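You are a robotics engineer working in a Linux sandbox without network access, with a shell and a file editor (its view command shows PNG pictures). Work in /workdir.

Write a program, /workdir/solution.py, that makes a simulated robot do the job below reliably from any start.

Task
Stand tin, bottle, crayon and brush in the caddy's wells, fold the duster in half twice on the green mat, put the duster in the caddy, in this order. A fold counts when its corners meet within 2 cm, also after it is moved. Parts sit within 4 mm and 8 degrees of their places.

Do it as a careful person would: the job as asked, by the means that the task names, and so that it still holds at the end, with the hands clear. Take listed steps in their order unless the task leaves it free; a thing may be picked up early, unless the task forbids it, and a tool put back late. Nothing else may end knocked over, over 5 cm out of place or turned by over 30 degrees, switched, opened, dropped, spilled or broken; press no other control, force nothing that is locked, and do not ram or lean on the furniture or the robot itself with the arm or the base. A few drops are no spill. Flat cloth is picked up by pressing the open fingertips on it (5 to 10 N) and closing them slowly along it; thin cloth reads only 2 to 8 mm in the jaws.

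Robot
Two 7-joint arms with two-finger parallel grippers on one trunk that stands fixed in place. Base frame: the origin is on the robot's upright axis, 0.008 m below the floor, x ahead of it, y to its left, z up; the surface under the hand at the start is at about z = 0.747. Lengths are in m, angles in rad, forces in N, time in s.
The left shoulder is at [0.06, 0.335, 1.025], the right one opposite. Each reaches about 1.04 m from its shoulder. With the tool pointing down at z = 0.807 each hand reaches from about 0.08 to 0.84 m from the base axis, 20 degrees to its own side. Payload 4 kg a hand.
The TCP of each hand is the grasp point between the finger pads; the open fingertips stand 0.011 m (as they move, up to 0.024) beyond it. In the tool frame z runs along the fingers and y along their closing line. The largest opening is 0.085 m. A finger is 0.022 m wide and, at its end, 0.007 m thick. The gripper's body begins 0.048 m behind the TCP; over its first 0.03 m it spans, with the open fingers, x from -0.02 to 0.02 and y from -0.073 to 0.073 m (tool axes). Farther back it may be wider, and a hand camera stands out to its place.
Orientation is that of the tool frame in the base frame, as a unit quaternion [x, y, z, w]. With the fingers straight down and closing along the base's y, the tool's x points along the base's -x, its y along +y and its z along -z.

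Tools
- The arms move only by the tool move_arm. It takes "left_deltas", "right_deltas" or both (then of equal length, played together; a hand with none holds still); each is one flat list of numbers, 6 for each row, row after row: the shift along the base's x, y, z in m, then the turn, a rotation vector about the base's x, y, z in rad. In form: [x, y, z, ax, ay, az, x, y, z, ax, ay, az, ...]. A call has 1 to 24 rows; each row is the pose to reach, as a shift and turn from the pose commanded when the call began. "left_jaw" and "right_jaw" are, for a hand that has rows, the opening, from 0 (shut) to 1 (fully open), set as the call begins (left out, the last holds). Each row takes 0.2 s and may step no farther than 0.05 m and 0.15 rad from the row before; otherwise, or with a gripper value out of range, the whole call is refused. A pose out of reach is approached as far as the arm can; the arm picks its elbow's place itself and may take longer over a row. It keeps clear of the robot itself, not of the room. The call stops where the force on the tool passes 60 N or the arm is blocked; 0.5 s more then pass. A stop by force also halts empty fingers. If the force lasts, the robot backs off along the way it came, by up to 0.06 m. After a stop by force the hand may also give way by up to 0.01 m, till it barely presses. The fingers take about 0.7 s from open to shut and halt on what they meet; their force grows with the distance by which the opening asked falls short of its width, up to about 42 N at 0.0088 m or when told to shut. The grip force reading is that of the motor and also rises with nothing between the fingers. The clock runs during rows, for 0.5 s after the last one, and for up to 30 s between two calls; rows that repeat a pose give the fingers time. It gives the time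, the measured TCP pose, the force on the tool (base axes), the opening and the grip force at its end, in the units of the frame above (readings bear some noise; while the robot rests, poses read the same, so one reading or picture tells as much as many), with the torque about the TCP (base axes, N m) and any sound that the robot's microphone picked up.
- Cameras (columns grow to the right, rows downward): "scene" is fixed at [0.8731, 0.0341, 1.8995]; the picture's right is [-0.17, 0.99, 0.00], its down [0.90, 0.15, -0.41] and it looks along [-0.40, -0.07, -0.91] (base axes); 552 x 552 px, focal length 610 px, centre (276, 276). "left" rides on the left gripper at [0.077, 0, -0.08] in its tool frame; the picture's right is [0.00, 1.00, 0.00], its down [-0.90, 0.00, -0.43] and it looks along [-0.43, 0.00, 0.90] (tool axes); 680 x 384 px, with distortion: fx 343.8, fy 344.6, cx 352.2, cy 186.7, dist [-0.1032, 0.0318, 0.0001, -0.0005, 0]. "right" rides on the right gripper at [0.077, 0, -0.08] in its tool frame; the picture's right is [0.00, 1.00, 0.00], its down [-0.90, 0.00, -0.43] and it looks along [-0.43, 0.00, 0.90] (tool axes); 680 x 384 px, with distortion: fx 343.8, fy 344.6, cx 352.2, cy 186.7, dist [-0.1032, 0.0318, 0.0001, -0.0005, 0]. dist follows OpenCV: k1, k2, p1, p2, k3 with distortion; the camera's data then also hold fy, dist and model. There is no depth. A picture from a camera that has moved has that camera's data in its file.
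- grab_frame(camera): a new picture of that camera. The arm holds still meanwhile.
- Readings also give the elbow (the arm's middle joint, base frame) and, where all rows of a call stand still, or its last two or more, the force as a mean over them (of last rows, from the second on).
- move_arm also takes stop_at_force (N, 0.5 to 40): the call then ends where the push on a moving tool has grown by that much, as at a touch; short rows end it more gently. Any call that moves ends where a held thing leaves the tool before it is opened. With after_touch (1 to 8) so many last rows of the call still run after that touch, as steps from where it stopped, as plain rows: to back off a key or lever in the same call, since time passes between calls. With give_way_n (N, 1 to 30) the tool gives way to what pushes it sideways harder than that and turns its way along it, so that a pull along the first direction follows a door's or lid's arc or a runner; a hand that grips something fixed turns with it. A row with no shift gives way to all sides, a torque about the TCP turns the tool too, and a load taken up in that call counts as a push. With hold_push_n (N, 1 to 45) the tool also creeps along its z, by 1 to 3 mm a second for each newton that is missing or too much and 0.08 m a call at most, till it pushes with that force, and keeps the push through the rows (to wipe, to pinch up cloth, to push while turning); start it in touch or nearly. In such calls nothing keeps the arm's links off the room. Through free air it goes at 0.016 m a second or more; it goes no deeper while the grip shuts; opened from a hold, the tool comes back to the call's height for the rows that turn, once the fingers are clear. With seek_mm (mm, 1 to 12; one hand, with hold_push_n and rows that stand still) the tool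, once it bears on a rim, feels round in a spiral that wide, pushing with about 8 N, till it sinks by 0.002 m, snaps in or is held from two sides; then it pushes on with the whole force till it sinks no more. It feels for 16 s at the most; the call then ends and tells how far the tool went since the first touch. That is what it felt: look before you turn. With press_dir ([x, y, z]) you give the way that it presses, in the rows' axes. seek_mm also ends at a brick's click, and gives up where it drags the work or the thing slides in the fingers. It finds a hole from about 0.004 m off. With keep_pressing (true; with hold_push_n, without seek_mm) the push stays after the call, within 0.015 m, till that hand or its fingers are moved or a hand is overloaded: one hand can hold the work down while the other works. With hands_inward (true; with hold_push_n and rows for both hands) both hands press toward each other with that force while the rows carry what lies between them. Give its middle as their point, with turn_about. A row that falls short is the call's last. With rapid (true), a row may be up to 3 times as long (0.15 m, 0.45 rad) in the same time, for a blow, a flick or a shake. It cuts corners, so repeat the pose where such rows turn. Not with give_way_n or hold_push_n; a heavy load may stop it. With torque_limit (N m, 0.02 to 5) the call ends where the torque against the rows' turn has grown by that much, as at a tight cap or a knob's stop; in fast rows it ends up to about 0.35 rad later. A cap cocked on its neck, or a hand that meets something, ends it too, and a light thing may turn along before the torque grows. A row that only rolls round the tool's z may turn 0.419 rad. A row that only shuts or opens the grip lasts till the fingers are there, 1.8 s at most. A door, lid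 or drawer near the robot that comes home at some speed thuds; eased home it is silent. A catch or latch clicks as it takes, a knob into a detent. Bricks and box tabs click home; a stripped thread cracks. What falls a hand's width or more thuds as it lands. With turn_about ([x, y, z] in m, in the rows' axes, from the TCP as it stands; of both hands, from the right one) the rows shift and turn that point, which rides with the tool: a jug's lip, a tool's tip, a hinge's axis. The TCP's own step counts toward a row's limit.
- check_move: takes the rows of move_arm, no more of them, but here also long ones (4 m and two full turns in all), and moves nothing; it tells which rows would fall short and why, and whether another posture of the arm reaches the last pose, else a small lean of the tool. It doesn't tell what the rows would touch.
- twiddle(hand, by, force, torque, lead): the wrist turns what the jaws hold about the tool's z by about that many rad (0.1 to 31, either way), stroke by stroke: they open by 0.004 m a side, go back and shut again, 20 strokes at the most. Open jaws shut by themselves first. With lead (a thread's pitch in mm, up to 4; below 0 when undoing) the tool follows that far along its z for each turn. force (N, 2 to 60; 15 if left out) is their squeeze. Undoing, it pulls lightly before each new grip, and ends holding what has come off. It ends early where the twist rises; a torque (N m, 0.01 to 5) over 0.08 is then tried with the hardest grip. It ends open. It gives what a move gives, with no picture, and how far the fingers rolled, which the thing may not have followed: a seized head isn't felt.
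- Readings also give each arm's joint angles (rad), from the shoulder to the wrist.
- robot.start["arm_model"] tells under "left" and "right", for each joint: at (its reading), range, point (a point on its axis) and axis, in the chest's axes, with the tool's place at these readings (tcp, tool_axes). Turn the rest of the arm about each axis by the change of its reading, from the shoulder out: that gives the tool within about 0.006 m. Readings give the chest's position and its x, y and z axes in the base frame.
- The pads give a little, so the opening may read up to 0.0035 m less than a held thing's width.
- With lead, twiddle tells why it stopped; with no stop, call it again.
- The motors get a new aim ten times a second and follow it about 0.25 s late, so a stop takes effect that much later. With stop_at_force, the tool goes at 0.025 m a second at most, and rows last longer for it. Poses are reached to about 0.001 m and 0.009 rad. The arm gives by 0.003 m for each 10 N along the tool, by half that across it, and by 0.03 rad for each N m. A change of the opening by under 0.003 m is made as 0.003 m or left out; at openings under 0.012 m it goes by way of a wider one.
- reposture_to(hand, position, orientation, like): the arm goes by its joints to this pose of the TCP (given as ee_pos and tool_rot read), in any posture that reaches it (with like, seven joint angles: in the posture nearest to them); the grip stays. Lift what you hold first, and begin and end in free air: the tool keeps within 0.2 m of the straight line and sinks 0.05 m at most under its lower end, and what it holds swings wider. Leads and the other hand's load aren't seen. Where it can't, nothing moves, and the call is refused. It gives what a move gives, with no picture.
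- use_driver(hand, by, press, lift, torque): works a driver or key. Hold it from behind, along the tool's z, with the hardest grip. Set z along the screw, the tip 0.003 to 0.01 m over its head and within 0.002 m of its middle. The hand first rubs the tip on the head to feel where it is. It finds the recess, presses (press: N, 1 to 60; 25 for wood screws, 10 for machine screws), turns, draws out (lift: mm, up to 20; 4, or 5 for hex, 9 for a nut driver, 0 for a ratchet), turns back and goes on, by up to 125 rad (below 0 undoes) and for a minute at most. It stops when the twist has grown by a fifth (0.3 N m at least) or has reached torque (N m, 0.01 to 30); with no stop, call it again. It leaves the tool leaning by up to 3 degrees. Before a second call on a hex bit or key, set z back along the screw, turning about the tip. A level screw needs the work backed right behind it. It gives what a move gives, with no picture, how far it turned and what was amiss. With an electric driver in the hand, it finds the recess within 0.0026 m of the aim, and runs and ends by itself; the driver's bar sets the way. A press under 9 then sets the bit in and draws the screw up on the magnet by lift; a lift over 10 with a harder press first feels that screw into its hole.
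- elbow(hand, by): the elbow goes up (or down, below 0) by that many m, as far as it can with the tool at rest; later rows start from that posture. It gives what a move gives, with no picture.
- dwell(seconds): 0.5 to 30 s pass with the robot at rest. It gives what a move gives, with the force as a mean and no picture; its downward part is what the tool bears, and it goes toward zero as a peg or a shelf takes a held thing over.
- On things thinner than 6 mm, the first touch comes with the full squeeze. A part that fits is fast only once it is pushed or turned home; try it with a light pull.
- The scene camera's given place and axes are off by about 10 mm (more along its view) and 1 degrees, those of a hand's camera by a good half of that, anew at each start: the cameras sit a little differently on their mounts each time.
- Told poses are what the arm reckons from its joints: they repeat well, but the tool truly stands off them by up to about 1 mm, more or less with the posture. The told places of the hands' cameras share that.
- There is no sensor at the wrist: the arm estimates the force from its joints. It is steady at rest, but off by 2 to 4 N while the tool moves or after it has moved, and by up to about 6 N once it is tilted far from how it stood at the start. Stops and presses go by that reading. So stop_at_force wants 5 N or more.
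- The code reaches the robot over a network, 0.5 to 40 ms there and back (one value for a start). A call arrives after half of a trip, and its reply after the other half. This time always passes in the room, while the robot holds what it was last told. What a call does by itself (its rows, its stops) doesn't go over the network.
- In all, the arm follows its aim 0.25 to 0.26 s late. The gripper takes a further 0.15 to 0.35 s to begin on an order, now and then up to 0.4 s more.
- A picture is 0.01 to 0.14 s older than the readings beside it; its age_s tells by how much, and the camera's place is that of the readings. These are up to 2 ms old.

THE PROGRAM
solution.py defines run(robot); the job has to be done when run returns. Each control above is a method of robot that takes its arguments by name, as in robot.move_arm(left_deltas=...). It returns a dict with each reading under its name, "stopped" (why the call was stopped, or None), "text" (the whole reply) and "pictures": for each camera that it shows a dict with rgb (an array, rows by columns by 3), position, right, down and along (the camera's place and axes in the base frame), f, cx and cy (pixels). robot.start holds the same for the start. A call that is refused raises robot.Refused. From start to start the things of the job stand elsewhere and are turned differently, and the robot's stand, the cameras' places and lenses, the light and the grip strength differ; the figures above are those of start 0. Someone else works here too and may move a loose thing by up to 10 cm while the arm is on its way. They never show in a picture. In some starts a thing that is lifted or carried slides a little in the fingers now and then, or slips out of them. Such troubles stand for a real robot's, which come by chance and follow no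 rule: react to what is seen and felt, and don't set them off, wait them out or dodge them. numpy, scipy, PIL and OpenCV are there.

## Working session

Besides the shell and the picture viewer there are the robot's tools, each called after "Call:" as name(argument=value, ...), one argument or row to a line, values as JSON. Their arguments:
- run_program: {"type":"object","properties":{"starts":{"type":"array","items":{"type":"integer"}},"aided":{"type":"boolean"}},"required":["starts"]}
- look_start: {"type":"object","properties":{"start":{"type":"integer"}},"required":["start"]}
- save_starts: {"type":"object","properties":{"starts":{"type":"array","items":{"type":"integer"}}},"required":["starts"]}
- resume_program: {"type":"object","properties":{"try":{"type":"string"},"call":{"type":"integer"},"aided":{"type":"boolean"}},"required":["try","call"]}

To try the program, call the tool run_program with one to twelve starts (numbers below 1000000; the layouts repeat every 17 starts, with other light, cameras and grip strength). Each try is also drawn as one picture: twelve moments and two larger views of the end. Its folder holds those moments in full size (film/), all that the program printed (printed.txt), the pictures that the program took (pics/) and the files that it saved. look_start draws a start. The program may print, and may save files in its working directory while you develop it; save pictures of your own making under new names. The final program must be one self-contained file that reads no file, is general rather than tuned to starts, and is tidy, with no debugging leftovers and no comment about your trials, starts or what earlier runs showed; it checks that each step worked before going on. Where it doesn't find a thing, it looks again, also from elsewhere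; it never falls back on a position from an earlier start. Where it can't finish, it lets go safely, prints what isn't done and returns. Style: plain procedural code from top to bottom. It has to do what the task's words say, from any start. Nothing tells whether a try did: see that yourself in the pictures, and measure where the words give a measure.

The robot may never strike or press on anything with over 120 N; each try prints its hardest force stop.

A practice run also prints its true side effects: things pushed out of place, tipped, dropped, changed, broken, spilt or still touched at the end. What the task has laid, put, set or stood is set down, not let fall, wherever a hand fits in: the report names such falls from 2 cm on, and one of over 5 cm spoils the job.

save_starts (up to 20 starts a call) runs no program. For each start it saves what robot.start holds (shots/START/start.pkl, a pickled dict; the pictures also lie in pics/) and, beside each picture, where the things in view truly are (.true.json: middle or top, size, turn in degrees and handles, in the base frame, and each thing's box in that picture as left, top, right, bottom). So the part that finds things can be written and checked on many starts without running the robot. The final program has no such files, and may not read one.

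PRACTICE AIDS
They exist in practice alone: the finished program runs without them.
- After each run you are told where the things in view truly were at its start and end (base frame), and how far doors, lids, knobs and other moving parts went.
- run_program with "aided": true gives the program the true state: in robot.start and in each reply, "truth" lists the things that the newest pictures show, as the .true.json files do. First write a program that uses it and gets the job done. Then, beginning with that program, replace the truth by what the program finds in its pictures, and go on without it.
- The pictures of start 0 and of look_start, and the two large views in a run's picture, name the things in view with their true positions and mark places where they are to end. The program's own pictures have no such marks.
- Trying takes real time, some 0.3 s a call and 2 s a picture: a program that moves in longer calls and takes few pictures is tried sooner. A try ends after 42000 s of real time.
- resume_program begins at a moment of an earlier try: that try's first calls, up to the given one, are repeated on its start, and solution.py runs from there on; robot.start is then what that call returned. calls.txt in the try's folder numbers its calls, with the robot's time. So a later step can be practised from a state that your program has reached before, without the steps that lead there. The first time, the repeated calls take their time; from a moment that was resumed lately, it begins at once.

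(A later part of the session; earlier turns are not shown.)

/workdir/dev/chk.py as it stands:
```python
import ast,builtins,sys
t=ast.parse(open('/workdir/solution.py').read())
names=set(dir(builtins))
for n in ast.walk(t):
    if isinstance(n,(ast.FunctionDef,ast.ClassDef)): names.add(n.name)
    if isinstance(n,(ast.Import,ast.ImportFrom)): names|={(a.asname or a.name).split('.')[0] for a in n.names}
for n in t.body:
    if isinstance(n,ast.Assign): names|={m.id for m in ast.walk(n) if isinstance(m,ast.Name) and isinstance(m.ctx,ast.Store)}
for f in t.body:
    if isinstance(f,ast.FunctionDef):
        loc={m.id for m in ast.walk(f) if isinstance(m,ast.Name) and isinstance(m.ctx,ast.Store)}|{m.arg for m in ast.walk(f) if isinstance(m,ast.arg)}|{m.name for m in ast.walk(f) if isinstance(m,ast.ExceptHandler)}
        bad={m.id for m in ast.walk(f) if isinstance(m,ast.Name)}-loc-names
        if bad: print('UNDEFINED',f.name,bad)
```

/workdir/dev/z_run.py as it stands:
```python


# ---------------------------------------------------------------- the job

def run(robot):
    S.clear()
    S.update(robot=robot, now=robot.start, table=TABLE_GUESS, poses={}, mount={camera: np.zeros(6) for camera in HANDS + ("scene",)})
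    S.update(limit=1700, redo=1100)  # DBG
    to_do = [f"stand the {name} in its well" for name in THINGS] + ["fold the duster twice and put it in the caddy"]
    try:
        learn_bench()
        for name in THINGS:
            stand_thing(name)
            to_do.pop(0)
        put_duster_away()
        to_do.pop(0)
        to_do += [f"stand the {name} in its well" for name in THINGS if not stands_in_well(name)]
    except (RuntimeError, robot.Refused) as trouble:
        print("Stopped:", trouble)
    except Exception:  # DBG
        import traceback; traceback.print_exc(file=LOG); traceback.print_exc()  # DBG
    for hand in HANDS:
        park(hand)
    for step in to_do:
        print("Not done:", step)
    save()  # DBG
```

```bash
cd /workdir/dev; ls -la; wc -l *.py; cat mk.sh; cat a_motion.py
```

```text
total 107304
drwxr-xr-x 4 agent agent     4096 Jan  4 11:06 .
drwxr-xr-x 8 agent agent     4096 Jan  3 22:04 ..
-rw-r--r-- 1 agent agent    11504 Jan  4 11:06 a_motion.py
-rw-r--r-- 1 agent agent    14745 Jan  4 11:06 b_vision.py
-rw-r--r-- 1 agent agent    10340 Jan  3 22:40 c_things.py
-rw-r--r-- 1 agent agent     2076 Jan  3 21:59 cal.pkl
-rw-r--r-- 1 agent agent      839 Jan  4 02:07 chk.py
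drwxr-xr-x 2 agent agent     4096 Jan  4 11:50 count
-rw-r--r-- 1 agent agent    21296 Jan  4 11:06 d_stand.py
-rw-r--r-- 1 agent agent     2271 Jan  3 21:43 e1.py
-rw-r--r-- 1 agent agent      902 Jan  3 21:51 e2.py
-rw-r--r-- 1 agent agent     1498 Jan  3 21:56 e3.py
-rw-r--r-- 1 agent agent     6864 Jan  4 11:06 e_sight.py
-rw-r--r-- 1 agent agent     1243 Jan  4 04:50 f1.py
-rw-r--r-- 1 agent agent     8850 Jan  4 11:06 f_cloth.py
-rw-r--r-- 1 agent agent     1056 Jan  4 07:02 fan.py
-rw-r--r-- 1 agent agent      543 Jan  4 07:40 full.py
-rw-r--r-- 1 agent agent    11447 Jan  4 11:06 g_spread.py
-rw-r--r-- 1 agent agent    13902 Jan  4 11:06 h_fold.py
-rw-r--r-- 1 agent agent 99292111 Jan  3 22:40 held.pkl
-rwxr-xr-x 1 agent agent      290 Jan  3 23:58 l.sh
-rwxr-xr-x 1 agent agent      201 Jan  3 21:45 last.sh
-rw-r--r-- 1 agent agent  1962197 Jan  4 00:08 m0.png
-rw-r--r-- 1 agent agent  2781468 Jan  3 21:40 m1.png
-rw-r--r-- 1 agent agent  2535658 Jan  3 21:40 m2.png
-rw-r--r-- 1 agent agent      760 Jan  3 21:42 meas.py
-rwxr-xr-x 1 agent agent      186 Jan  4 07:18 mk.sh
-rw-r--r-- 1 agent agent      401 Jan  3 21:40 mont.py
-rw-r--r-- 1 agent agent     1224 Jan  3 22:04 off.py
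-rw-r--r-- 1 agent agent    13656 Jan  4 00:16 old_f_spread.txt
-rw-r--r-- 1 agent agent    13165 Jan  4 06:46 old_g_spread.txt
-rw-r--r-- 1 agent agent    13165 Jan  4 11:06 old_g_spread2.txt
-rw-r--r-- 1 agent agent     7921 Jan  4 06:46 old_h_fold.txt
-rw-r--r-- 1 agent agent     8180 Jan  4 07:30 old_h_fold2.txt
-rwxr-xr-x 1 agent agent      261 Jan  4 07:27 r.sh
drwxr-xr-x 2 agent agent     4096 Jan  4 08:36 rp
-rw-r--r-- 1 agent agent      440 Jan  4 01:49 rp.py
-rw-r--r-- 1 agent agent      705 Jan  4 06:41 s.py
-rw-r--r-- 1 agent agent      408 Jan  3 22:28 sub.py
-rw-r--r-- 1 agent agent  2899853 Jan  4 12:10 t.png
-rw-r--r-- 1 agent agent     1669 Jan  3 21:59 t1.py
-rw-r--r-- 1 agent agent     2278 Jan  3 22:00 t2.py
-rw-r--r-- 1 agent agent      969 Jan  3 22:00 t3.py
-rw-r--r-- 1 agent agent     1407 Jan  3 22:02 t4.py
-rw-r--r-- 1 agent agent      208 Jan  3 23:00 t5.py
-rw-r--r-- 1 agent agent     2540 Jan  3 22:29 t6.py
-rw-r--r-- 1 agent agent     1073 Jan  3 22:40 t7.py
-rw-r--r-- 1 agent agent     1016 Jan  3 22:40 t8.py
-rw-r--r-- 1 agent agent     1162 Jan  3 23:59 t9.py
-rw-r--r-- 1 agent agent      589 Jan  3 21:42 tile.py
-rwxr-xr-x 1 agent agent      612 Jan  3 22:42 v.sh
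-rw-r--r-- 1 agent agent     1277 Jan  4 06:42 v2.py
-rwxr-xr-x 1 agent agent      874 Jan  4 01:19 w.sh
-rw-r--r-- 1 agent agent     6749 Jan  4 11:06 x_dbg.py
-rw-r--r-- 1 agent agent     2501 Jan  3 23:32 y1.py
-rw-r--r-- 1 agent agent     2687 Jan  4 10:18 y10.py
-rw-r--r-- 1 agent agent     3766 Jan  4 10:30 y11.py
-rw-r--r-- 1 agent agent      457 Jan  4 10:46 y12.py
-rw-r--r-- 1 agent agent      297 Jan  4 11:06 y13.py
-rw-r--r-- 1 agent agent      447 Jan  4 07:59 y2.py
-rw-r--r-- 1 agent agent     1397 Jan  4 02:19 y3.py
-rw-r--r-- 1 agent agent     1968 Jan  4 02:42 y4.py
-rw-r--r-- 1 agent agent     2061 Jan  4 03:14 y5.py
-rw-r--r-- 1 agent agent     1487 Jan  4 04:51 y6.py
-rw-r--r-- 1 agent agent     2578 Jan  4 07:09 y7.py
-rw-r--r-- 1 agent agent      596 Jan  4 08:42 y8.py
-rw-r--r-- 1 agent agent     1704 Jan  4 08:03 y9.py
-rw-r--r-- 1 agent agent      980 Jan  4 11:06 z_run.py
-rw-r--r-- 1 agent agent      898 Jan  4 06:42 zoom.py
   269 a_motion.py
   279 b_vision.py
   188 c_things.py
    13 chk.py
   405 d_stand.py
    33 e1.py
    19 e2.py
    26 e3.py
   117 e_sight.py
    19 f1.py
   160 f_cloth.py
    18 fan.py
    10 full.py
   203 g_spread.py
   260 h_fold.py
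    16 meas.py
     7 mont.py
    20 off.py
     8 rp.py
    14 s.py
     7 sub.py
    30 t1.py
    35 t2.py
    13 t3.py
    20 t4.py
     5 t5.py
    51 t6.py
    16 t7.py
    18 t8.py
    19 t9.py
    11 tile.py
    16 v2.py
    99 x_dbg.py
    42 y1.py
    48 y10.py
    68 y11.py
    14 y12.py
    11 y13.py
    16 y2.py
    25 y3.py
    35 y4.py
    35 y5.py
    34 y6.py
    42 y7.py
    15 y8.py
    29 y9.py
    26 z_run.py
    14 zoom.py
  2878 total
#!/bin/bash
cd /workdir; rm -rf dev/count; mkdir dev/count; cat dev/[a-h]_*.py dev/x_dbg.py ${1:-dev/z_run.py} > solution.py; python3 -m py_compile solution.py; python3 dev/chk.py; date
import cv2
import numpy as np
from scipy import ndimage
from scipy.optimize import least_squares
from scipy.spatial.transform import Rotation

HANDS = ("left", "right")
SHOULDER = {"left": np.array([0.06, 0.335, 1.025]), "right": np.array([0.06, -0.335, 1.025])}
SENSE = {"left": -1.0, "right": 1.0}
UP = np.array([0.0, 0.0, 1.0])
JAW = 0.085
UPPER_ARM, FOREARM, WRIST_BACK = 0.4208, 0.3143, 0.3095

TABLE_GUESS = 0.745
MAT_HALF = np.array([0.338, 0.42])
CADDY_HALF = np.array([0.114, 0.147])
CADDY_TOP, WELL_FLOOR, TRAY_FLOOR = 0.026, 0.012, 0.005
TRAY, TRAY_HALF = np.array([0.0, -0.033, 0.0]), 0.108
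WELL_ROW = 0.114
SIDE = 0.314
PINCH, INSET = 0.034, 0.031
SCOOP = 0.75
ROUNDS = 40
PRESS = dict(hold_push_n=7, press_dir=[0, 0, -1])

# well: its place along the caddy's row; rim: that well's outline; core: half the rectangle that the
# profile is swept round; profile: (height, radius, colour of the band that begins there), from the foot up.
THINGS = {
    "tin": dict(well=-0.0797, rim=(0, 0, 0.025), core=(0, 0), profile=[
        (0, 0.0224, "metal"), (0.003, 0.0241, "yellow"), (0.0178, 0.0239, "metal"), (0.0285, 0.0238, "metal")]),
    "bottle": dict(well=-0.0177, rim=(0, 0, 0.018), core=(0, 0), profile=[
        (0, 0.0168, "brown"), (0.0174, 0.0173, "white"), (0.0438, 0.0172, "brown"), (0.052, 0.0166, "brown"),
        (0.062, 0.0075, "brown"), (0.066, 0.010, "black"), (0.078, 0.010, "grey")]),
    "crayon": dict(well=0.0343, rim=(0, 0, 0.010), core=(0, 0), profile=[
        (0, 0.009, "orange"), (0.0169, 0.0093, "white"), (0.0414, 0.0092, "orange"), (0.057, 0.009, "orange"), (0.066, 0.0036, "orange")]),
    "brush": dict(well=0.0903, rim=(0.013, 0.026, 0), core=(0.022, 0.009), profile=[
        (0, 0.0006, "black"), (0.0173, 0.003, "tan"), (0.032, 0.003, "tan")]),
}

S = {}


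def unit(v):
    v = np.asarray(v, float)
    return v / (np.linalg.norm(v, axis=-1, keepdims=True) + 1e-12)


def heading(angle):
    return np.array([np.cos(angle), np.sin(angle), 0.0])


def bearing(v):
    return float(np.arctan2(v[1], v[0]))


def wrap(angle, period=2 * np.pi):
    return (angle + period / 2) % period - period / 2


def turn(vector):
    return Rotation.from_rotvec(vector).as_matrix()


def at_height(point, height):
    return np.array([point[0], point[1], S["table"] + height])


def tool_axes(yaw, lean=0.0, roll=0.0):
    """Tool pointing down with its camera on the side `yaw`; `lean` swings the fingertips to that side."""
    return turn([0, 0, yaw]) @ turn([0, -lean, 0]) @ turn([roll, 0, 0]) @ np.diag([1.0, -1.0, -1.0])


def tip_reach(width):
    """How far the fingertips stand beyond the TCP at this opening."""
    return np.sqrt(0.0575 ** 2 - (width / 2 - 0.0055) ** 2) - 0.033


def tool_pose(hand):
    return np.array(S["now"][hand + "_ee_pos"]), Rotation.from_quat(S["now"][hand + "_tool_rot"]).as_matrix()


def opening(hand):
    return S["now"][hand + "_gripper_width"]


def split_turn(axes):
    """The yaw of the tool and the swing that takes it out of the vertical."""
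    swing = np.cross(-UP, axes[:, 2])
    swing = unit(swing) * np.arctan2(np.linalg.norm(swing), -axes[2, 2])
    return bearing(turn(-swing) @ axes[:, 0]), swing


def wrist_yaw(hand):
    """The tool's yaw, counted on through the turns that the last joint has made."""
    yaw = split_turn(tool_pose(hand)[1])[0]
    joints = S["now"][hand + "_joint angles"]
    rough = bearing(tool_pose(hand)[0] - SHOULDER[hand]) + SENSE[hand] * (joints[6] + 0.25)
    return rough + wrap(yaw - rough)


def is_at(hand, place, axes):
    now, held = tool_pose(hand)
    return np.linalg.norm(now - place) < 0.008 and np.abs(held - axes).max() < 0.05


def waymarks(hand, path):
    """The hand's pose and those of the path as (x, y, z, yaw, swing), the yaw taking the way round that the wrist allows."""
    place, axes = tool_pose(hand)
    marks = [np.r_[place, wrist_yaw(hand), split_turn(axes)[1]]]
    for place, axes in path:
        yaw, swing = split_turn(axes)
        middle = bearing(place - SHOULDER[hand]) + SENSE[hand] * 0.25
        change = wrap(yaw - marks[-1][3])
        marks.append(np.r_[place, marks[-1][3] + change if abs(change) < 0.3 else middle + wrap(yaw - middle), swing])
    return marks


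def pose_at(mark):
    return mark[:3], turn(mark[4:]) @ tool_axes(mark[3])


def move(speed=0.2, jaws=None, wait=0, **named):
    """Take each named hand through its list of (position, axes); other names go to move_arm as they are.

    Tells whether the hands got there."""
    paths = {hand: named.pop(hand) for hand in HANDS if hand in named}
    begin = {hand: tool_pose(hand) for hand in paths}
    keys = {hand: waymarks(hand, path) for hand, path in paths.items()}
    rows = {hand: [] for hand in paths}
    for leg in range(len(next(iter(paths.values())))):
        steps = {hand: keys[hand][leg + 1] - keys[hand][leg] for hand in paths}
        count = max(max(np.linalg.norm(d[:3]) / (0.2 * speed), (abs(d[3]) + np.linalg.norm(d[4:])) / 0.14) for d in steps.values())
        count = max(1, int(np.ceil(count)))
        for hand in paths:
            rows[hand] += [keys[hand][leg] + steps[hand] * i / count for i in range(1, count + 1)]
    for hand in paths:
        rows[hand] += [keys[hand][-1]] * wait
        rows[hand] = [pose_at(mark) for mark in rows[hand]]
    for first in range(0, len(rows[hand]), 24):
        call = dict(named)
        for hand in paths:
            part = rows[hand][first:first + 24]
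            call[hand + "_deltas"] = [float(v) for place, axes in part for v in
                                      np.r_[place - begin[hand][0], Rotation.from_matrix(axes @ begin[hand][1].T).as_rotvec()]]
            begin[hand] = part[-1]
            if jaws and hand in jaws:
                call[hand + "_jaw"] = float(np.clip(jaws[hand] / JAW, 0, 1))
        S["now"] = S["robot"].move_arm(**call)
        trace(paths)  # DBG
        pressing = "hold_push_n" in named
        if S["now"]["stopped"] or not (pressing or all(is_at(hand, *begin[hand]) for hand in paths)):
            [say('  !stop' if S["now"]["stopped"] else '  !short %s' % begin[hand][0].round(3), hand) for hand in paths if (sys._getframe(1).f_code.co_name != 'pinch' if not S["now"]["stopped"] else 'as was asked' not in S["now"]["stopped"])]  # DBG
            return False
    return True


def go(hand, place, axes, width=None, **options):
    return move(jaws=None if width is None else {hand: width}, **{hand: [(place, axes)]}, **options)


def shift(hand, by, **options):
    place, axes = tool_pose(hand)
    return go(hand, place + by, axes, **options)


def set_jaw(hand, width, wait=4, **options):
    return shift(hand, 0.0, width=width, wait=wait, **options)


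def arm_angles(hand, place, axes):
    """The elbow's bend and the wrist's roll, bend and twist at this tool pose, with the elbow up."""
    to_wrist = place - WRIST_BACK * axes[:, 2] - SHOULDER[hand]
    length, out = np.linalg.norm(to_wrist), bearing(to_wrist)
    elbow = np.arccos(np.clip((length ** 2 - UPPER_ARM ** 2 - FOREARM ** 2) / (2 * UPPER_ARM * FOREARM), -1, 1))
    slope = np.arcsin(to_wrist[2] / length) - np.arcsin(UPPER_ARM * np.sin(elbow) / length)
    forearm, side = np.cos(slope) * heading(out) + np.sin(slope) * UP, heading(out + np.pi / 2)
    hinge = unit(np.cross(forearm, axes[:, 2]))
    return (elbow, np.arctan2(np.cross(side, hinge) @ forearm, side @ hinge), np.arccos(forearm @ axes[:, 2]),
            np.arctan2(axes[:, 0] @ hinge, axes[:, 0] @ np.cross(axes[:, 2], hinge)))


def in_reach(hand, place, axes):
    """Whether the arm gets there with its elbow bent and its wrist bent down, off the stops."""
    elbow, roll, bend, _ = arm_angles(hand, place, axes)
    return 0.47 < elbow < 2.3 and abs(roll) < 1.7 and 0.25 < bend < 1.8


def outward(hand, place, lean):
    """The swing that leans the fingertips away from this hand's shoulder."""
    return turn(lean * np.cross(heading(bearing(place - SHOULDER[hand])), UP))


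def reaching(hand, place, axes):
    """These axes, leaned outward or inward as little as lets the arm reach the place."""
    leaned = [outward(hand, place, lean) @ axes for lean in sorted(np.arange(-8, 18) * 0.05, key=abs)]
    return next((each for each in leaned if in_reach(hand, place, each)), axes)


def viewpoint(hand, target, distance, yaw=None, lean=0.0):
    """A tool pose from which the hand's camera sees the target clear of the fingers."""
    yaw = bearing(target - SHOULDER[hand]) if yaw is None else yaw
    for more in sorted(np.arange(-6, 18) * 0.05, key=lambda each: abs(each - lean) + (each > 0.84)):
        axes = outward(hand, target, more) @ tool_axes(yaw)
        place = target - axes @ (np.array([0.077, 0, -0.08]) + distance * unit([-0.33, 0, 0.944]))
        place[2] = max(place[2], S["table"] + 0.135)
        if in_reach(hand, place, axes):
            break
    return place, axes


def is_cramped(hand):
    """Whether the arm has drifted into a posture with its elbow down or its wrist bent over."""
    joints = S["now"][hand + "_joint angles"]
    return joints[5] < 0.1 or max(abs(joints[2]), abs(joints[4])) > 1.9


def reposture(hand, place, axes):
    """Go to a pose by the joints, into the posture with the elbow up and the wrist bent down."""
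    out = bearing(place - SHOULDER[hand])
    like = [SENSE[hand] * out, 0.8, 0.0, 1.2, 0.0, 1.1, SENSE[hand] * wrap(split_turn(axes)[0] - out) - 0.25]
    try:
        S["now"] = S["robot"].reposture_to(hand=hand, position=place.tolist(), like=like,
                                           orientation=Rotation.from_matrix(axes).as_quat().tolist())
        say('  !reposture', hand)  # DBG
    except S["robot"].Refused:
        pass


def travel(hand, place, axes, width=None):
    """Take an empty hand to a pose by a way over all that stands on the mat."""
    now, held = tool_pose(hand)
    clear = S["table"] + 0.135
    if now[2] < clear - 0.005:
        go(hand, at_height(now, 0.135), reaching(hand, at_height(now, 0.135), held))
    over = np.array([place[0], place[1], max(place[2], clear)])
    if is_cramped(hand) or not go(hand, over, axes, width, speed=0.24, wait=1) and not S["now"]["stopped"]:
        reposture(hand, over + 0.04 * UP, axes)
        return go(hand, place, axes, width, wait=1)
    return is_at(hand, place, axes) or go(hand, place, axes, wait=1)


def travel_both(poses, width):
    """Take both empty hands to their poses at once, so that neither stands in the other's way."""
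    low = {hand: at_height(tool_pose(hand)[0], 0.135) for hand in HANDS if tool_pose(hand)[0][2] < S["table"] + 0.13}
    if low:
        move(**{hand: [(place, reaching(hand, place, tool_pose(hand)[1]))] for hand, place in low.items()})
    if any(map(is_cramped, HANDS)) or not move(speed=0.24, jaws={hand: width for hand in HANDS}, wait=1, **{hand: [poses[hand]] for hand in HANDS}):
        park("left")
        for hand in HANDS[::-1]:
            travel(hand, *poses[hand], width)


def settle(hand, place, axes):
    """Bring the hand to a pose close by as exactly as it reads."""
    for _ in range(3):
        go(hand, place, axes, speed=0.08, wait=2)
        if np.linalg.norm((tool_pose(hand)[0] - place)[:2]) < 0.0004:
            break


def park(hand):
    """Put a hand out of the other's way."""
    place, axes = at_height([0.30, -0.56 * SENSE[hand]], 0.32), tool_axes(0.0)
    if not is_at(hand, place, axes):
        travel(hand, place, axes, JAW)


def other_hand(hand):
    return HANDS[hand == "left"]
```

```bash
cd /workdir/dev; cat f_cloth.py g_spread.py
```

```text
# ---------------------------------------------------------------- handling cloth

def tip_pose(spot, height, axes, width=0.0):
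    """The tool pose whose fingertips are over the spot, their lowest edge at this height."""
    dip = np.abs(axes[2, :2]) @ [0.011, 0.007 + width / 2]
    return at_height(spot, height + dip) - tip_reach(width) * axes[:, 2], axes


def reaching_pose(hand, spot, height, axes, width=0.0):
    """As tip_pose, the tool leaning as far as the arm needs."""
    leaned = [outward(hand, spot, lean) @ axes for lean in sorted(np.arange(-10, 20) * 0.05, key=abs)]
    poses = [tip_pose(spot, height, each, width) for each in leaned]
    return next((pose for pose in poses if in_reach(hand, *pose) and in_reach(hand, pose[0] + 0.03 * UP, pose[1])), poses[0])


def standing(hands, by=0.0):
    return {hand: [(tool_pose(hand)[0] + by, tool_pose(hand)[1])] for hand in hands}


def hands_for(first, second):
    """The hands that reach these two places without crossing."""
    return HANDS if bearing(first + [0.2, 0, 0]) > bearing(second + [0.2, 0, 0]) else HANDS[::-1]


def level_pose(hand, spot, height, yaw):
    """A tool pose with this yaw that has both fingertips equally high over the spot, or None."""
    poses = [tip_pose(spot, height, tool_axes(yaw, lean)) for lean in sorted(np.arange(-12, 13) * 0.05, key=abs)]
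    return next((pose for pose in poses if in_reach(hand, *pose) and in_reach(hand, pose[0] + 0.04 * UP, pose[1])), None)


def pinch_axes(hand, spot, ridge, spin=0.0, width=PINCH, either_way=True):
    """Tool axes that pinch a ridge with this bearing at the spot, with wrist room to turn it by `spin`; or None."""
    points, choices = obstacles(None), []
    for yaw in [ridge, ridge + np.pi][:1 + either_way]:
        twist = wrap(yaw - bearing(spot - SHOULDER[hand]))
        twist = max(abs(twist), abs(twist + spin))
        pose = level_pose(hand, spot, 0.0, yaw)
        if pose and clearance(*pose, width, points) > 0.004:
            choices.append((0.1 * twist + 3 * max(twist - 2.2, 0) + 0.2 * SENSE[hand] * pose[1][1, 0], pose[1]))
    return min(choices, key=lambda choice: choice[0], default=(0, None))[1]


def fingertips(hand):
    place, axes = tool_pose(hand)
    return place + tip_reach(0) * axes[:, 2]


def holds_cloth(hand):
    return 0.0012 < opening(hand) < 0.02


def pinch(grips, width=PINCH):
    """Press the open fingertips down at each hand's (spot, axes), close them along the cloth and lift a little.

    Tells whether the hands hold the cloth."""
    for height, speed in ((0.03, 0.15), (0.0045, 0.05)):
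        if not move(speed=speed, jaws=dict.fromkeys(grips, width),
                    **{hand: [tip_pose(spot, height + 2 * ground(spot), axes, width)] for hand, (spot, axes) in grips.items()}):
            return False
    places = {hand: tool_pose(hand)[0] for hand in grips}
    for step in [width] + list(np.arange(width - 0.008, 0.012, -0.008)) + [0.0]:
        move(wait=5 if step in (width, 0.0) else 1, jaws=dict.fromkeys(grips, step), **PRESS,
             **{hand: [(np.r_[places[hand][:2], tool_pose(hand)[0][2]], grips[hand][1])] for hand in grips})
    move(speed=0.05, wait=1, **standing(grips, 0.018 * UP))
    print('   pinched', {hand: (grips[hand][0][:2].round(3).tolist(), opening(hand)) for hand in grips})  # DBG
    return all(map(holds_cloth, grips))


def nip_corner(hand, tip, out, along, depth=0.026):
    """Hold the cloth down with one fingertip, this deep inside a corner, and sweep the corner's tip against it with the other."""
    def pose(width, height):
        axes = turn(0.0025 / (width + 0.007) * np.cross(UP, out)) @ tool_axes(bearing(along))
        return tip_pose(tip + (width / 2 - depth) * out, height, axes, width)

    width = depth + 0.01
    if not (travel(hand, *pose(width, 0.025), width) and go(hand, *pose(width, 0.004), speed=0.05)):
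        return False
    move(wait=5, **PRESS, **standing([hand]))
    for step in list(np.arange(width - 0.006, 0.008, -0.006)) + [0.0]:
        place, axes = pose(max(step, 0.006), 0)
        go(hand, np.r_[place[:2], tool_pose(hand)[0][2]], axes, step, wait=1 if step else 5, **PRESS)
    return holds_cloth(hand)


def release(hands, stroke=np.zeros(3)):
    """Open the fingers a little, stroke the ridge that they held down along `stroke`, and lift them off the cloth."""
    move(jaws=dict.fromkeys(hands, 0.016), wait=4, **standing(hands, 0.003 * UP))
    move(speed=0.08, **{hand: [reaching_pose(hand, fingertips(hand) + part * stroke, height, tool_pose(hand)[1], 0.016)
                               for part, height in ((0.3, 0.008), (1, 0.008), (1, 0.05))] for hand in hands})


def unpinch(hands):
    """Press the pinched cloth down and open the fingers along it, which draws the pinched ridge flat."""
    poses = {hand: level_pose(hand, fingertips(hand), 0.005, split_turn(tool_pose(hand)[1])[0]) for hand in hands}
    if S.get('v', {}).get('press') and all(poses.values()) and move(speed=0.05, **{hand: [pose] for hand, pose in poses.items()}):
        move(wait=3, **PRESS, **standing(hands))
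        move(wait=4, jaws=dict.fromkeys(hands, PINCH), **PRESS, **standing(hands))
    else:
        move(wait=4, jaws=dict.fromkeys(hands, 0.024), **standing(hands, 0.004 * UP))
    move(speed=0.08, **{hand: [(place + 0.035 * UP - 0.06 * axes[:, 2] * [1, 1, 0], axes)] for hand in hands for place, axes in [tool_pose(hand)]})


def take_cloth(ridges, spin, width=PINCH, either_way=True):
    """Pinch up a ridge at each hand's (spot, bearing), with wrist room to turn it by `spin`. Tells whether the hands hold it."""
    grips = {hand: (spot, pinch_axes(hand, spot, ridge, spin, width, either_way)) for hand, (spot, ridge) in ridges.items()}
    if any(axes is None for _, axes in grips.values()):
        print('   no axes', ridges)  # DBG
        return False
    poses = {hand: reaching_pose(hand, spot, 0.11, axes) for hand, (spot, axes) in grips.items()}
    if len(poses) > 1:
        travel_both(poses, width)
    for hand, pose in poses.items():
        if not is_at(hand, *pose) and not travel(hand, *pose, width):
            return False
    return pinch(grips, width)


def carry_cloth(hands, steps, slack=0.0, **options):
    """Carry the held cloth through steps of (middle of the grips, height, turn from now, swing). Tells whether the hands held."""
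    middle = np.mean([fingertips(hand) for hand in hands], 0)
    paths = {hand: [] for hand in hands}
    for hand in hands:
        for centre, height, spin, swing in steps:
            arm = turn(spin * UP) @ (fingertips(hand) - middle) * [1, 1, 0]
            axes = turn(swing * np.ones(3)) @ tool_axes(split_turn(tool_pose(hand)[1])[0] + spin)
            paths[hand].append(reaching_pose(hand, centre + arm - slack / 2 * unit(arm), height, axes))
    return move(**paths, **options) and all(map(holds_cloth, hands))


def hang_up(hands, spin, place, height, slack=0.0):
    """Lift the pinched cloth to this height over the place, turning it by `spin`. Tells whether the hands held."""
    middle = np.mean([fingertips(hand) for hand in hands], 0)
    steps = [(middle + part * (place - middle), height, part * spin, 0.0) for part in np.linspace(0, 1, 5)]
    return carry_cloth(hands, steps, slack, speed=0.14, wait=4)


def lay_out(hands, spin, end, direction, length, roll=0.0, floor=0.0, slack=0.0, over=0.0):
    """Lift the pinched cloth till this length of it hangs, turn it by `spin`, and draw it down along `direction`.

    The middle of the grips comes down at `end`, with the fingertips pointing back by `roll`. Tells whether they held."""
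    drops = [(end - back * direction, floor + height, 0.0, rolled * roll * np.cross(UP, direction)) for back, height, rolled in (
        (length + 0.08, length + 0.025, 0), (length + 0.06, length + 0.005, 0), (length, length - 0.02, 0),
        (length / 2, length / 2, 0.5), (0.015, 0.025, 0.9), (0, 0.01, 1))]
    return hang_up(hands, spin, drops[0][0], drops[0][1] + over, slack) and carry_cloth(hands, drops, speed=0.1, wait=1)


def touch_pose(hand, spot, height):
    """The tool pose that has the shut fingertips at this height over the spot, with the camera on the hand's own side."""
    return reaching_pose(hand, spot, height, tool_axes(S["work"][2] - SENSE[hand] * np.pi / 2))


def drag(ways):
    """Press the shut fingertips on the cloth and draw it over the mat; `ways` has a start and an end for each hand."""
    starts = {hand: [touch_pose(hand, way[0], height) for height in (0.05, 0.02, 0.01, 0.004)] for hand, way in ways.items()}
    if move(speed=0.15, jaws=dict.fromkeys(ways, 0.0), **starts):
        move(wait=3, **PRESS, **standing(ways))
        move(speed=0.06, **PRESS, **{hand: [touch_pose(hand, way[1], 0.0015)] for hand, way in ways.items()})
    move(speed=0.12, **standing(ways, 0.045 * UP))


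# ---------------------------------------------------------------- spreading the duster

def see_closely(hand, spot):
    """The duster's outline round a spot, from above it."""
    yaw = S["work"][2] - SENSE[hand] * np.pi / 2
    travel(hand, *touch_pose(hand, spot - 0.02 * heading(yaw), 0.16), JAW)
    return read_duster([look(hand)], spot, 0.14)


def corner_toward(sight, out):
    """The corner at which the outline reaches farthest along `out`, or None where it ends blunt."""
    farthest = (sight["line"] @ out).max(initial=-1)
    pointed = [corner for corner in sight["corners"] if corner["pointed"] and corner["tip"] @ out > farthest - 0.008 and corner["inward"] @ out < -0.85]
    return max(pointed, key=lambda corner: corner["rating"], default=None)


def hang_by_corner(corner):
    """Lift the duster by a corner and lay it across the workplace, so that the opposite corner trails. Gives that corner, or None."""
    direction, end = heading(S["work"][2] + 0.75), placed(S["work"], [0.19, 0.15, 0])
    park("right")
    ridge, length = bearing(-corner["inward"]), np.sqrt(2) * SIDE - INSET - 0.012
    spin = wrap(bearing(direction) - ridge)
    if not take_cloth({"left": (corner["tip"] + INSET * corner["inward"], ridge)}, spin):
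        return None
    spin = np.clip(wrist_yaw("left") + spin, -2.8, 1.5) - wrist_yaw("left")
    for _ in range(3):
        if not lay_out(["left"], spin, end, direction, length):
            return None
        sight = see_closely("right", end - (length - 0.04) * direction)
        tails = [each for each in sight["corners"] if each["pointed"] and each["rating"] > 0.08
                 and np.linalg.norm(each["tip"] - end) > length - (0.09 if each["rating"] > 0.25 else 0.035)]
        print('   kite', [mm([np.linalg.norm(each["tip"] - end), each["rating"], *each["lengths"]]).tolist() for each in tails])  # DBG
        if tails or np.linalg.norm(sight["line"] - end, axis=1).max(initial=0) < length - 0.09:
            return max(tails, key=lambda each: each["rating"], default=None)
        park("right")
        spin = 1.4 if wrist_yaw("left") < 0 else -2.0
    return None


def stretch(opposite):
    """With one corner in the left hand, take the hem by the opposite corner and lay the duster down between them."""
    work = S["work"]
    side = int(opposite["lengths"][0] < min(0.09, opposite["lengths"][1]))
    hem = opposite["sides"][side]
    across = unit(opposite["inward"] - (opposite["inward"] @ hem) * hem)
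    spot = opposite["tip"] + np.clip(opposite["lengths"][side] - 0.01, 0.05, 0.08) * hem + 0.022 * across
    spin = wrap(work[2] + np.pi / 2 - bearing(fingertips("left") - spot))
    if take_cloth({"right": (spot, bearing(hem))}, spin):
        lay_out(HANDS, spin, placed(work, [0.14, 0.03, 0]), heading(work[2]), 0.74 * SIDE, slack=0.014)


def likely_hems(sight, used):
    """The duster's straight edges, first those that most look like a whole hem; the one that faces `used` is where it was last held.

    Each is given as its direction and two ridges to take it by: along the middle of a corner, else just inside the edge."""
    hems = []
    for ends in straight_edges(sight):
        along, ridges = unit(ends[1] - ends[0]), []
        out = np.cross(along, UP)
        likeness = np.linalg.norm(ends[1] - ends[0]) - 0.15 * (out @ used > 0.9)
        for end, inward in zip(ends, (along, -along)):
            corner = max((each for each in sight["corners"] if np.linalg.norm(each["tip"] - end) < 0.015),
                         key=lambda each: each["rating"], default=dict(rating=0.0))
            likeness += 0.15 * np.sqrt(corner["rating"])
            if corner["rating"] > 0.15:
                ridges.append((corner["tip"] + INSET * corner["inward"], bearing(-corner["inward"])))
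            else:
                ridges.append((end + 0.045 * inward - 0.028 * out, bearing(along)))
        hems.append((likeness, along, ridges))
    hems.sort(key=lambda hem: -hem[0])
    return [hem[1:] for hem in hems if hem[0] > 0.28 and np.linalg.norm(hem[2][0][0] - hem[2][1][0]) > 0.15]


def hem_grips(hem):
    """The ridges by which each hand takes this hem, the spin that lays it across the robot and the way it then faces; or None."""
    along, (first, second) = hem
    ridges = dict(zip(hands_for(first[0], second[0]), (first, second)))
    spin = wrap(S["work"][2] + np.pi / 2 - bearing(ridges["left"][0] - ridges["right"][0]))
    if all(not ground(ridge[0]) and pinch_axes(hand, *ridge, spin) is not None for hand, ridge in ridges.items()):
        return ridges, spin, turn(spin * UP) @ np.cross(along, UP)
    return None


def fetch_duster(sight):
    """Lift the duster by any place at which the fingers have room, and lay it on the workplace."""
    spots = level_grid(sight["line"].mean(0), 0.2, 0.015, 0).reshape(-1, 3)
    border = sight["line"][:, :2].astype(np.float32)
    inside = np.array([cv2.pointPolygonTest(border, (float(x), float(y)), True) for x, y, _ in spots])
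    for spot in spots[np.argsort(-inside)[:np.sum(inside > 0.012)]]:
        for hand in sorted(HANDS, key=lambda each: np.linalg.norm(spot - SHOULDER[each])):
            for ridge in bearing(spot - SHOULDER[hand]) + np.array([0, 0.8, -0.8]):
                if ground(spot) < CADDY_TOP and pinch_axes(hand, spot, ridge) is not None:
                    print('   fetch', hand)  # DBG
                    park(other_hand(hand))
                    if take_cloth({hand: (spot, ridge)}, 0.0):
                        direction = heading(S["work"][2] + 0.8)
                        lay_out([hand], 0.0, at_height(S["work"], 0) + 0.19 * direction, direction, 0.28, over=0.14)
                    return


def lay_anew(sight, used, idle):
    """Hang the duster up and lay it out again: by a hem if one shows, else by two opposite corners, else by any place.

    `idle` counts the layings that have not opened it further. Gives the way the held edge faces."""
    work = S["work"]
    plan = next(filter(None, map(hem_grips, likely_hems(sight, used))), None)
    corners = [each for each in sight["corners"] if not ground(each["tip"])
               and pinch_axes("left", each["tip"] + INSET * each["inward"], bearing(each["inward"])) is not None]
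    if plan and idle % 3 < 2:
        ridges, spin, used = plan
        print('   by hem')  # DBG
        if take_cloth(ridges, spin):
            lay_out(HANDS, spin, at_height(work, 0) + (SIDE / 2 - 0.025) * used, used, SIDE - 0.035, slack=0.01)
    elif corners and idle % 6 < 5:
        opposite = hang_by_corner(max(corners, key=lambda corner: np.sqrt(corner["rating"]) - corner["tip"] @ used))
        used = heading(work[2] + (0.0 if opposite else 0.8))
        if opposite:
            stretch(opposite)
    else:
        fetch_duster(sight)
        used = heading(work[2] + 0.8)
    put_down()
    return used


def put_down():
    """Lay down what the hands still hold of the duster, let go, and draw the fingers out of it."""
    for hand in HANDS:
        if not holds_cloth(hand) and fingertips(hand)[2] < S["table"] + 0.06:
            shift(hand, 0.01 * UP - 0.07 * tool_pose(hand)[1][:, 2] * [1, 1, 0], speed=0.08)
    holding = [hand for hand in HANDS if holds_cloth(hand)]
    if not holding:
        return
    if len(holding) == 1:
        park(other_hand(holding[0]))
    height = max(fingertips(hand)[2] - S["table"] for hand in holding)
    middle = np.mean([fingertips(hand) for hand in holding], 0)
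    if height > 0.11 or ground(middle):
        way = heading(S["work"][2]) * (0.45 if local(S["work"], middle)[0] < 0 else -0.45)
        height, centre = max(height, 0.3), at_height(S["work"], 0)
        carry_cloth(holding, [(middle, height, 0, 0), (centre - height * way, height, 0, 0), (centre + height * way, 0.012, 0, 0)], speed=0.12)
    elif height > 0.02:
        move(speed=0.08, **{hand: [reaching_pose(hand, fingertips(hand), 0.01, tool_pose(hand)[1])] for hand in holding})
    unpinch(holding)


def diagonals(sight):
    """The four directions in which the corners of a nearly open duster should point, anticlockwise."""
    angle = np.radians(cv2.minAreaRect((1000 * sight["line"][:, :2]).astype(np.float32))[2])
    return [heading(angle + np.pi / 4 + quarter * np.pi / 2) for quarter in range(4)]


def dog_ear(sight, out):
    """For the corner of the nearly open duster that should point along `out`: where it is folded, how deep, and the way it unfolds."""
    line = sight["line"]
    line = line[np.linalg.norm(line - line[np.argmax(line @ out)], axis=1) < 0.12]
    frame = [0, 0, bearing(out) - np.pi / 4]
    square = placed(frame, local(frame, line).max(0))
    gaps = np.linalg.norm(line - square, axis=1)
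    near = line[gaps < gaps.min() + 0.004].mean(0)
    return near, gaps.min(), unit((square - near) * [1, 1, 0] + 0.01 * out)


def pull_flat(ways):
    """Draw two opposite corners apart, each from a start to an end."""
    ways = dict(zip(hands_for(ways[0][0], ways[1][0]), ways))
    travel_both({hand: touch_pose(hand, ways[hand][0], 0.12) for hand in HANDS}, 0.0)
    drag(ways)


def spread_duster(centre, anew):
    """Get the duster to lie open and flat on the mat; with `anew` it is laid out at least once. Gives its corners, anticlockwise."""
    used, largest, idle, pulls, misses = np.zeros(3), 0.0, 0, 0, 0
    rim = placed(S["caddy"], outline(*CADDY_HALF, 0, 0, 0.01)[0])
    for round_ in range(ROUNDS):
        if S["now"]["time"] > S.get('limit', 1e9): break  # DBG
        sight = see_duster(centre)
        centre, outs, share = sight["line"].mean(0), diagonals(sight), sight["area"] / SIDE ** 2
        corners = [corner_toward(sight, out) for out in outs]
        ears = [dog_ear(sight, out) for out in outs]
        tips = np.array([corner["tip"] if corner else near + depth * out for corner, (near, depth, out) in zip(corners, ears)])
        folded = [0.0 if corner else ear[1] for corner, ear in zip(corners, ears)]
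        sides = np.linalg.norm(tips - np.roll(tips, 1, 0), axis=1)
        spans = np.linalg.norm(tips[:2] - tips[2:], axis=1)
        lenience = 0.002 * min(misses, 6)
        free = sight["clear"].all() and np.linalg.norm(sight["line"][:, None] - rim, axis=-1).min() > 0.03
        nearly = free and not anew and share > 0.82 and max(folded) < 0.012 + lenience
        print('ROUND', round_, S["now"]["time"], 'area %.2f' % share, ''.join(str(int(bool(c))) for c in corners), 'h', mm([end_height(sight["views"], ear[0], out) for ear, out in zip(ears, outs)]), 'depth', mm([e[1] for e in ears]), mm(sides), mm(spans), free, kinks() if share > .8 else '')  # DBG
        if nearly and share > 0.96 - 4 * lenience and sides.min() > SIDE - 0.008 - lenience and np.ptp(spans) < 0.008 + lenience:
            return tips
        if nearly and pulls < 2:
            ways = [(tip - (0.021 + depth) * out, tips.mean(0) + (SIDE / np.sqrt(2) - 0.019 - depth) * out)
                    for tip, depth, out in zip(tips, folded, outs)]
            for first in np.argsort(spans):
                pull_flat(ways[first::2])
            pulls, misses = pulls + 1, misses + pulls
        else:
            idle, largest = (0, share) if share > min(largest + 0.03, 0.8) else (idle + 1, share if idle % 3 == 2 else largest)
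            used = lay_anew(sight, used, idle)
            centre, anew, pulls, misses = at_height(S["work"], 0), False, 0, misses + (share > 0.88)
    raise RuntimeError("the duster would not lie flat")
```

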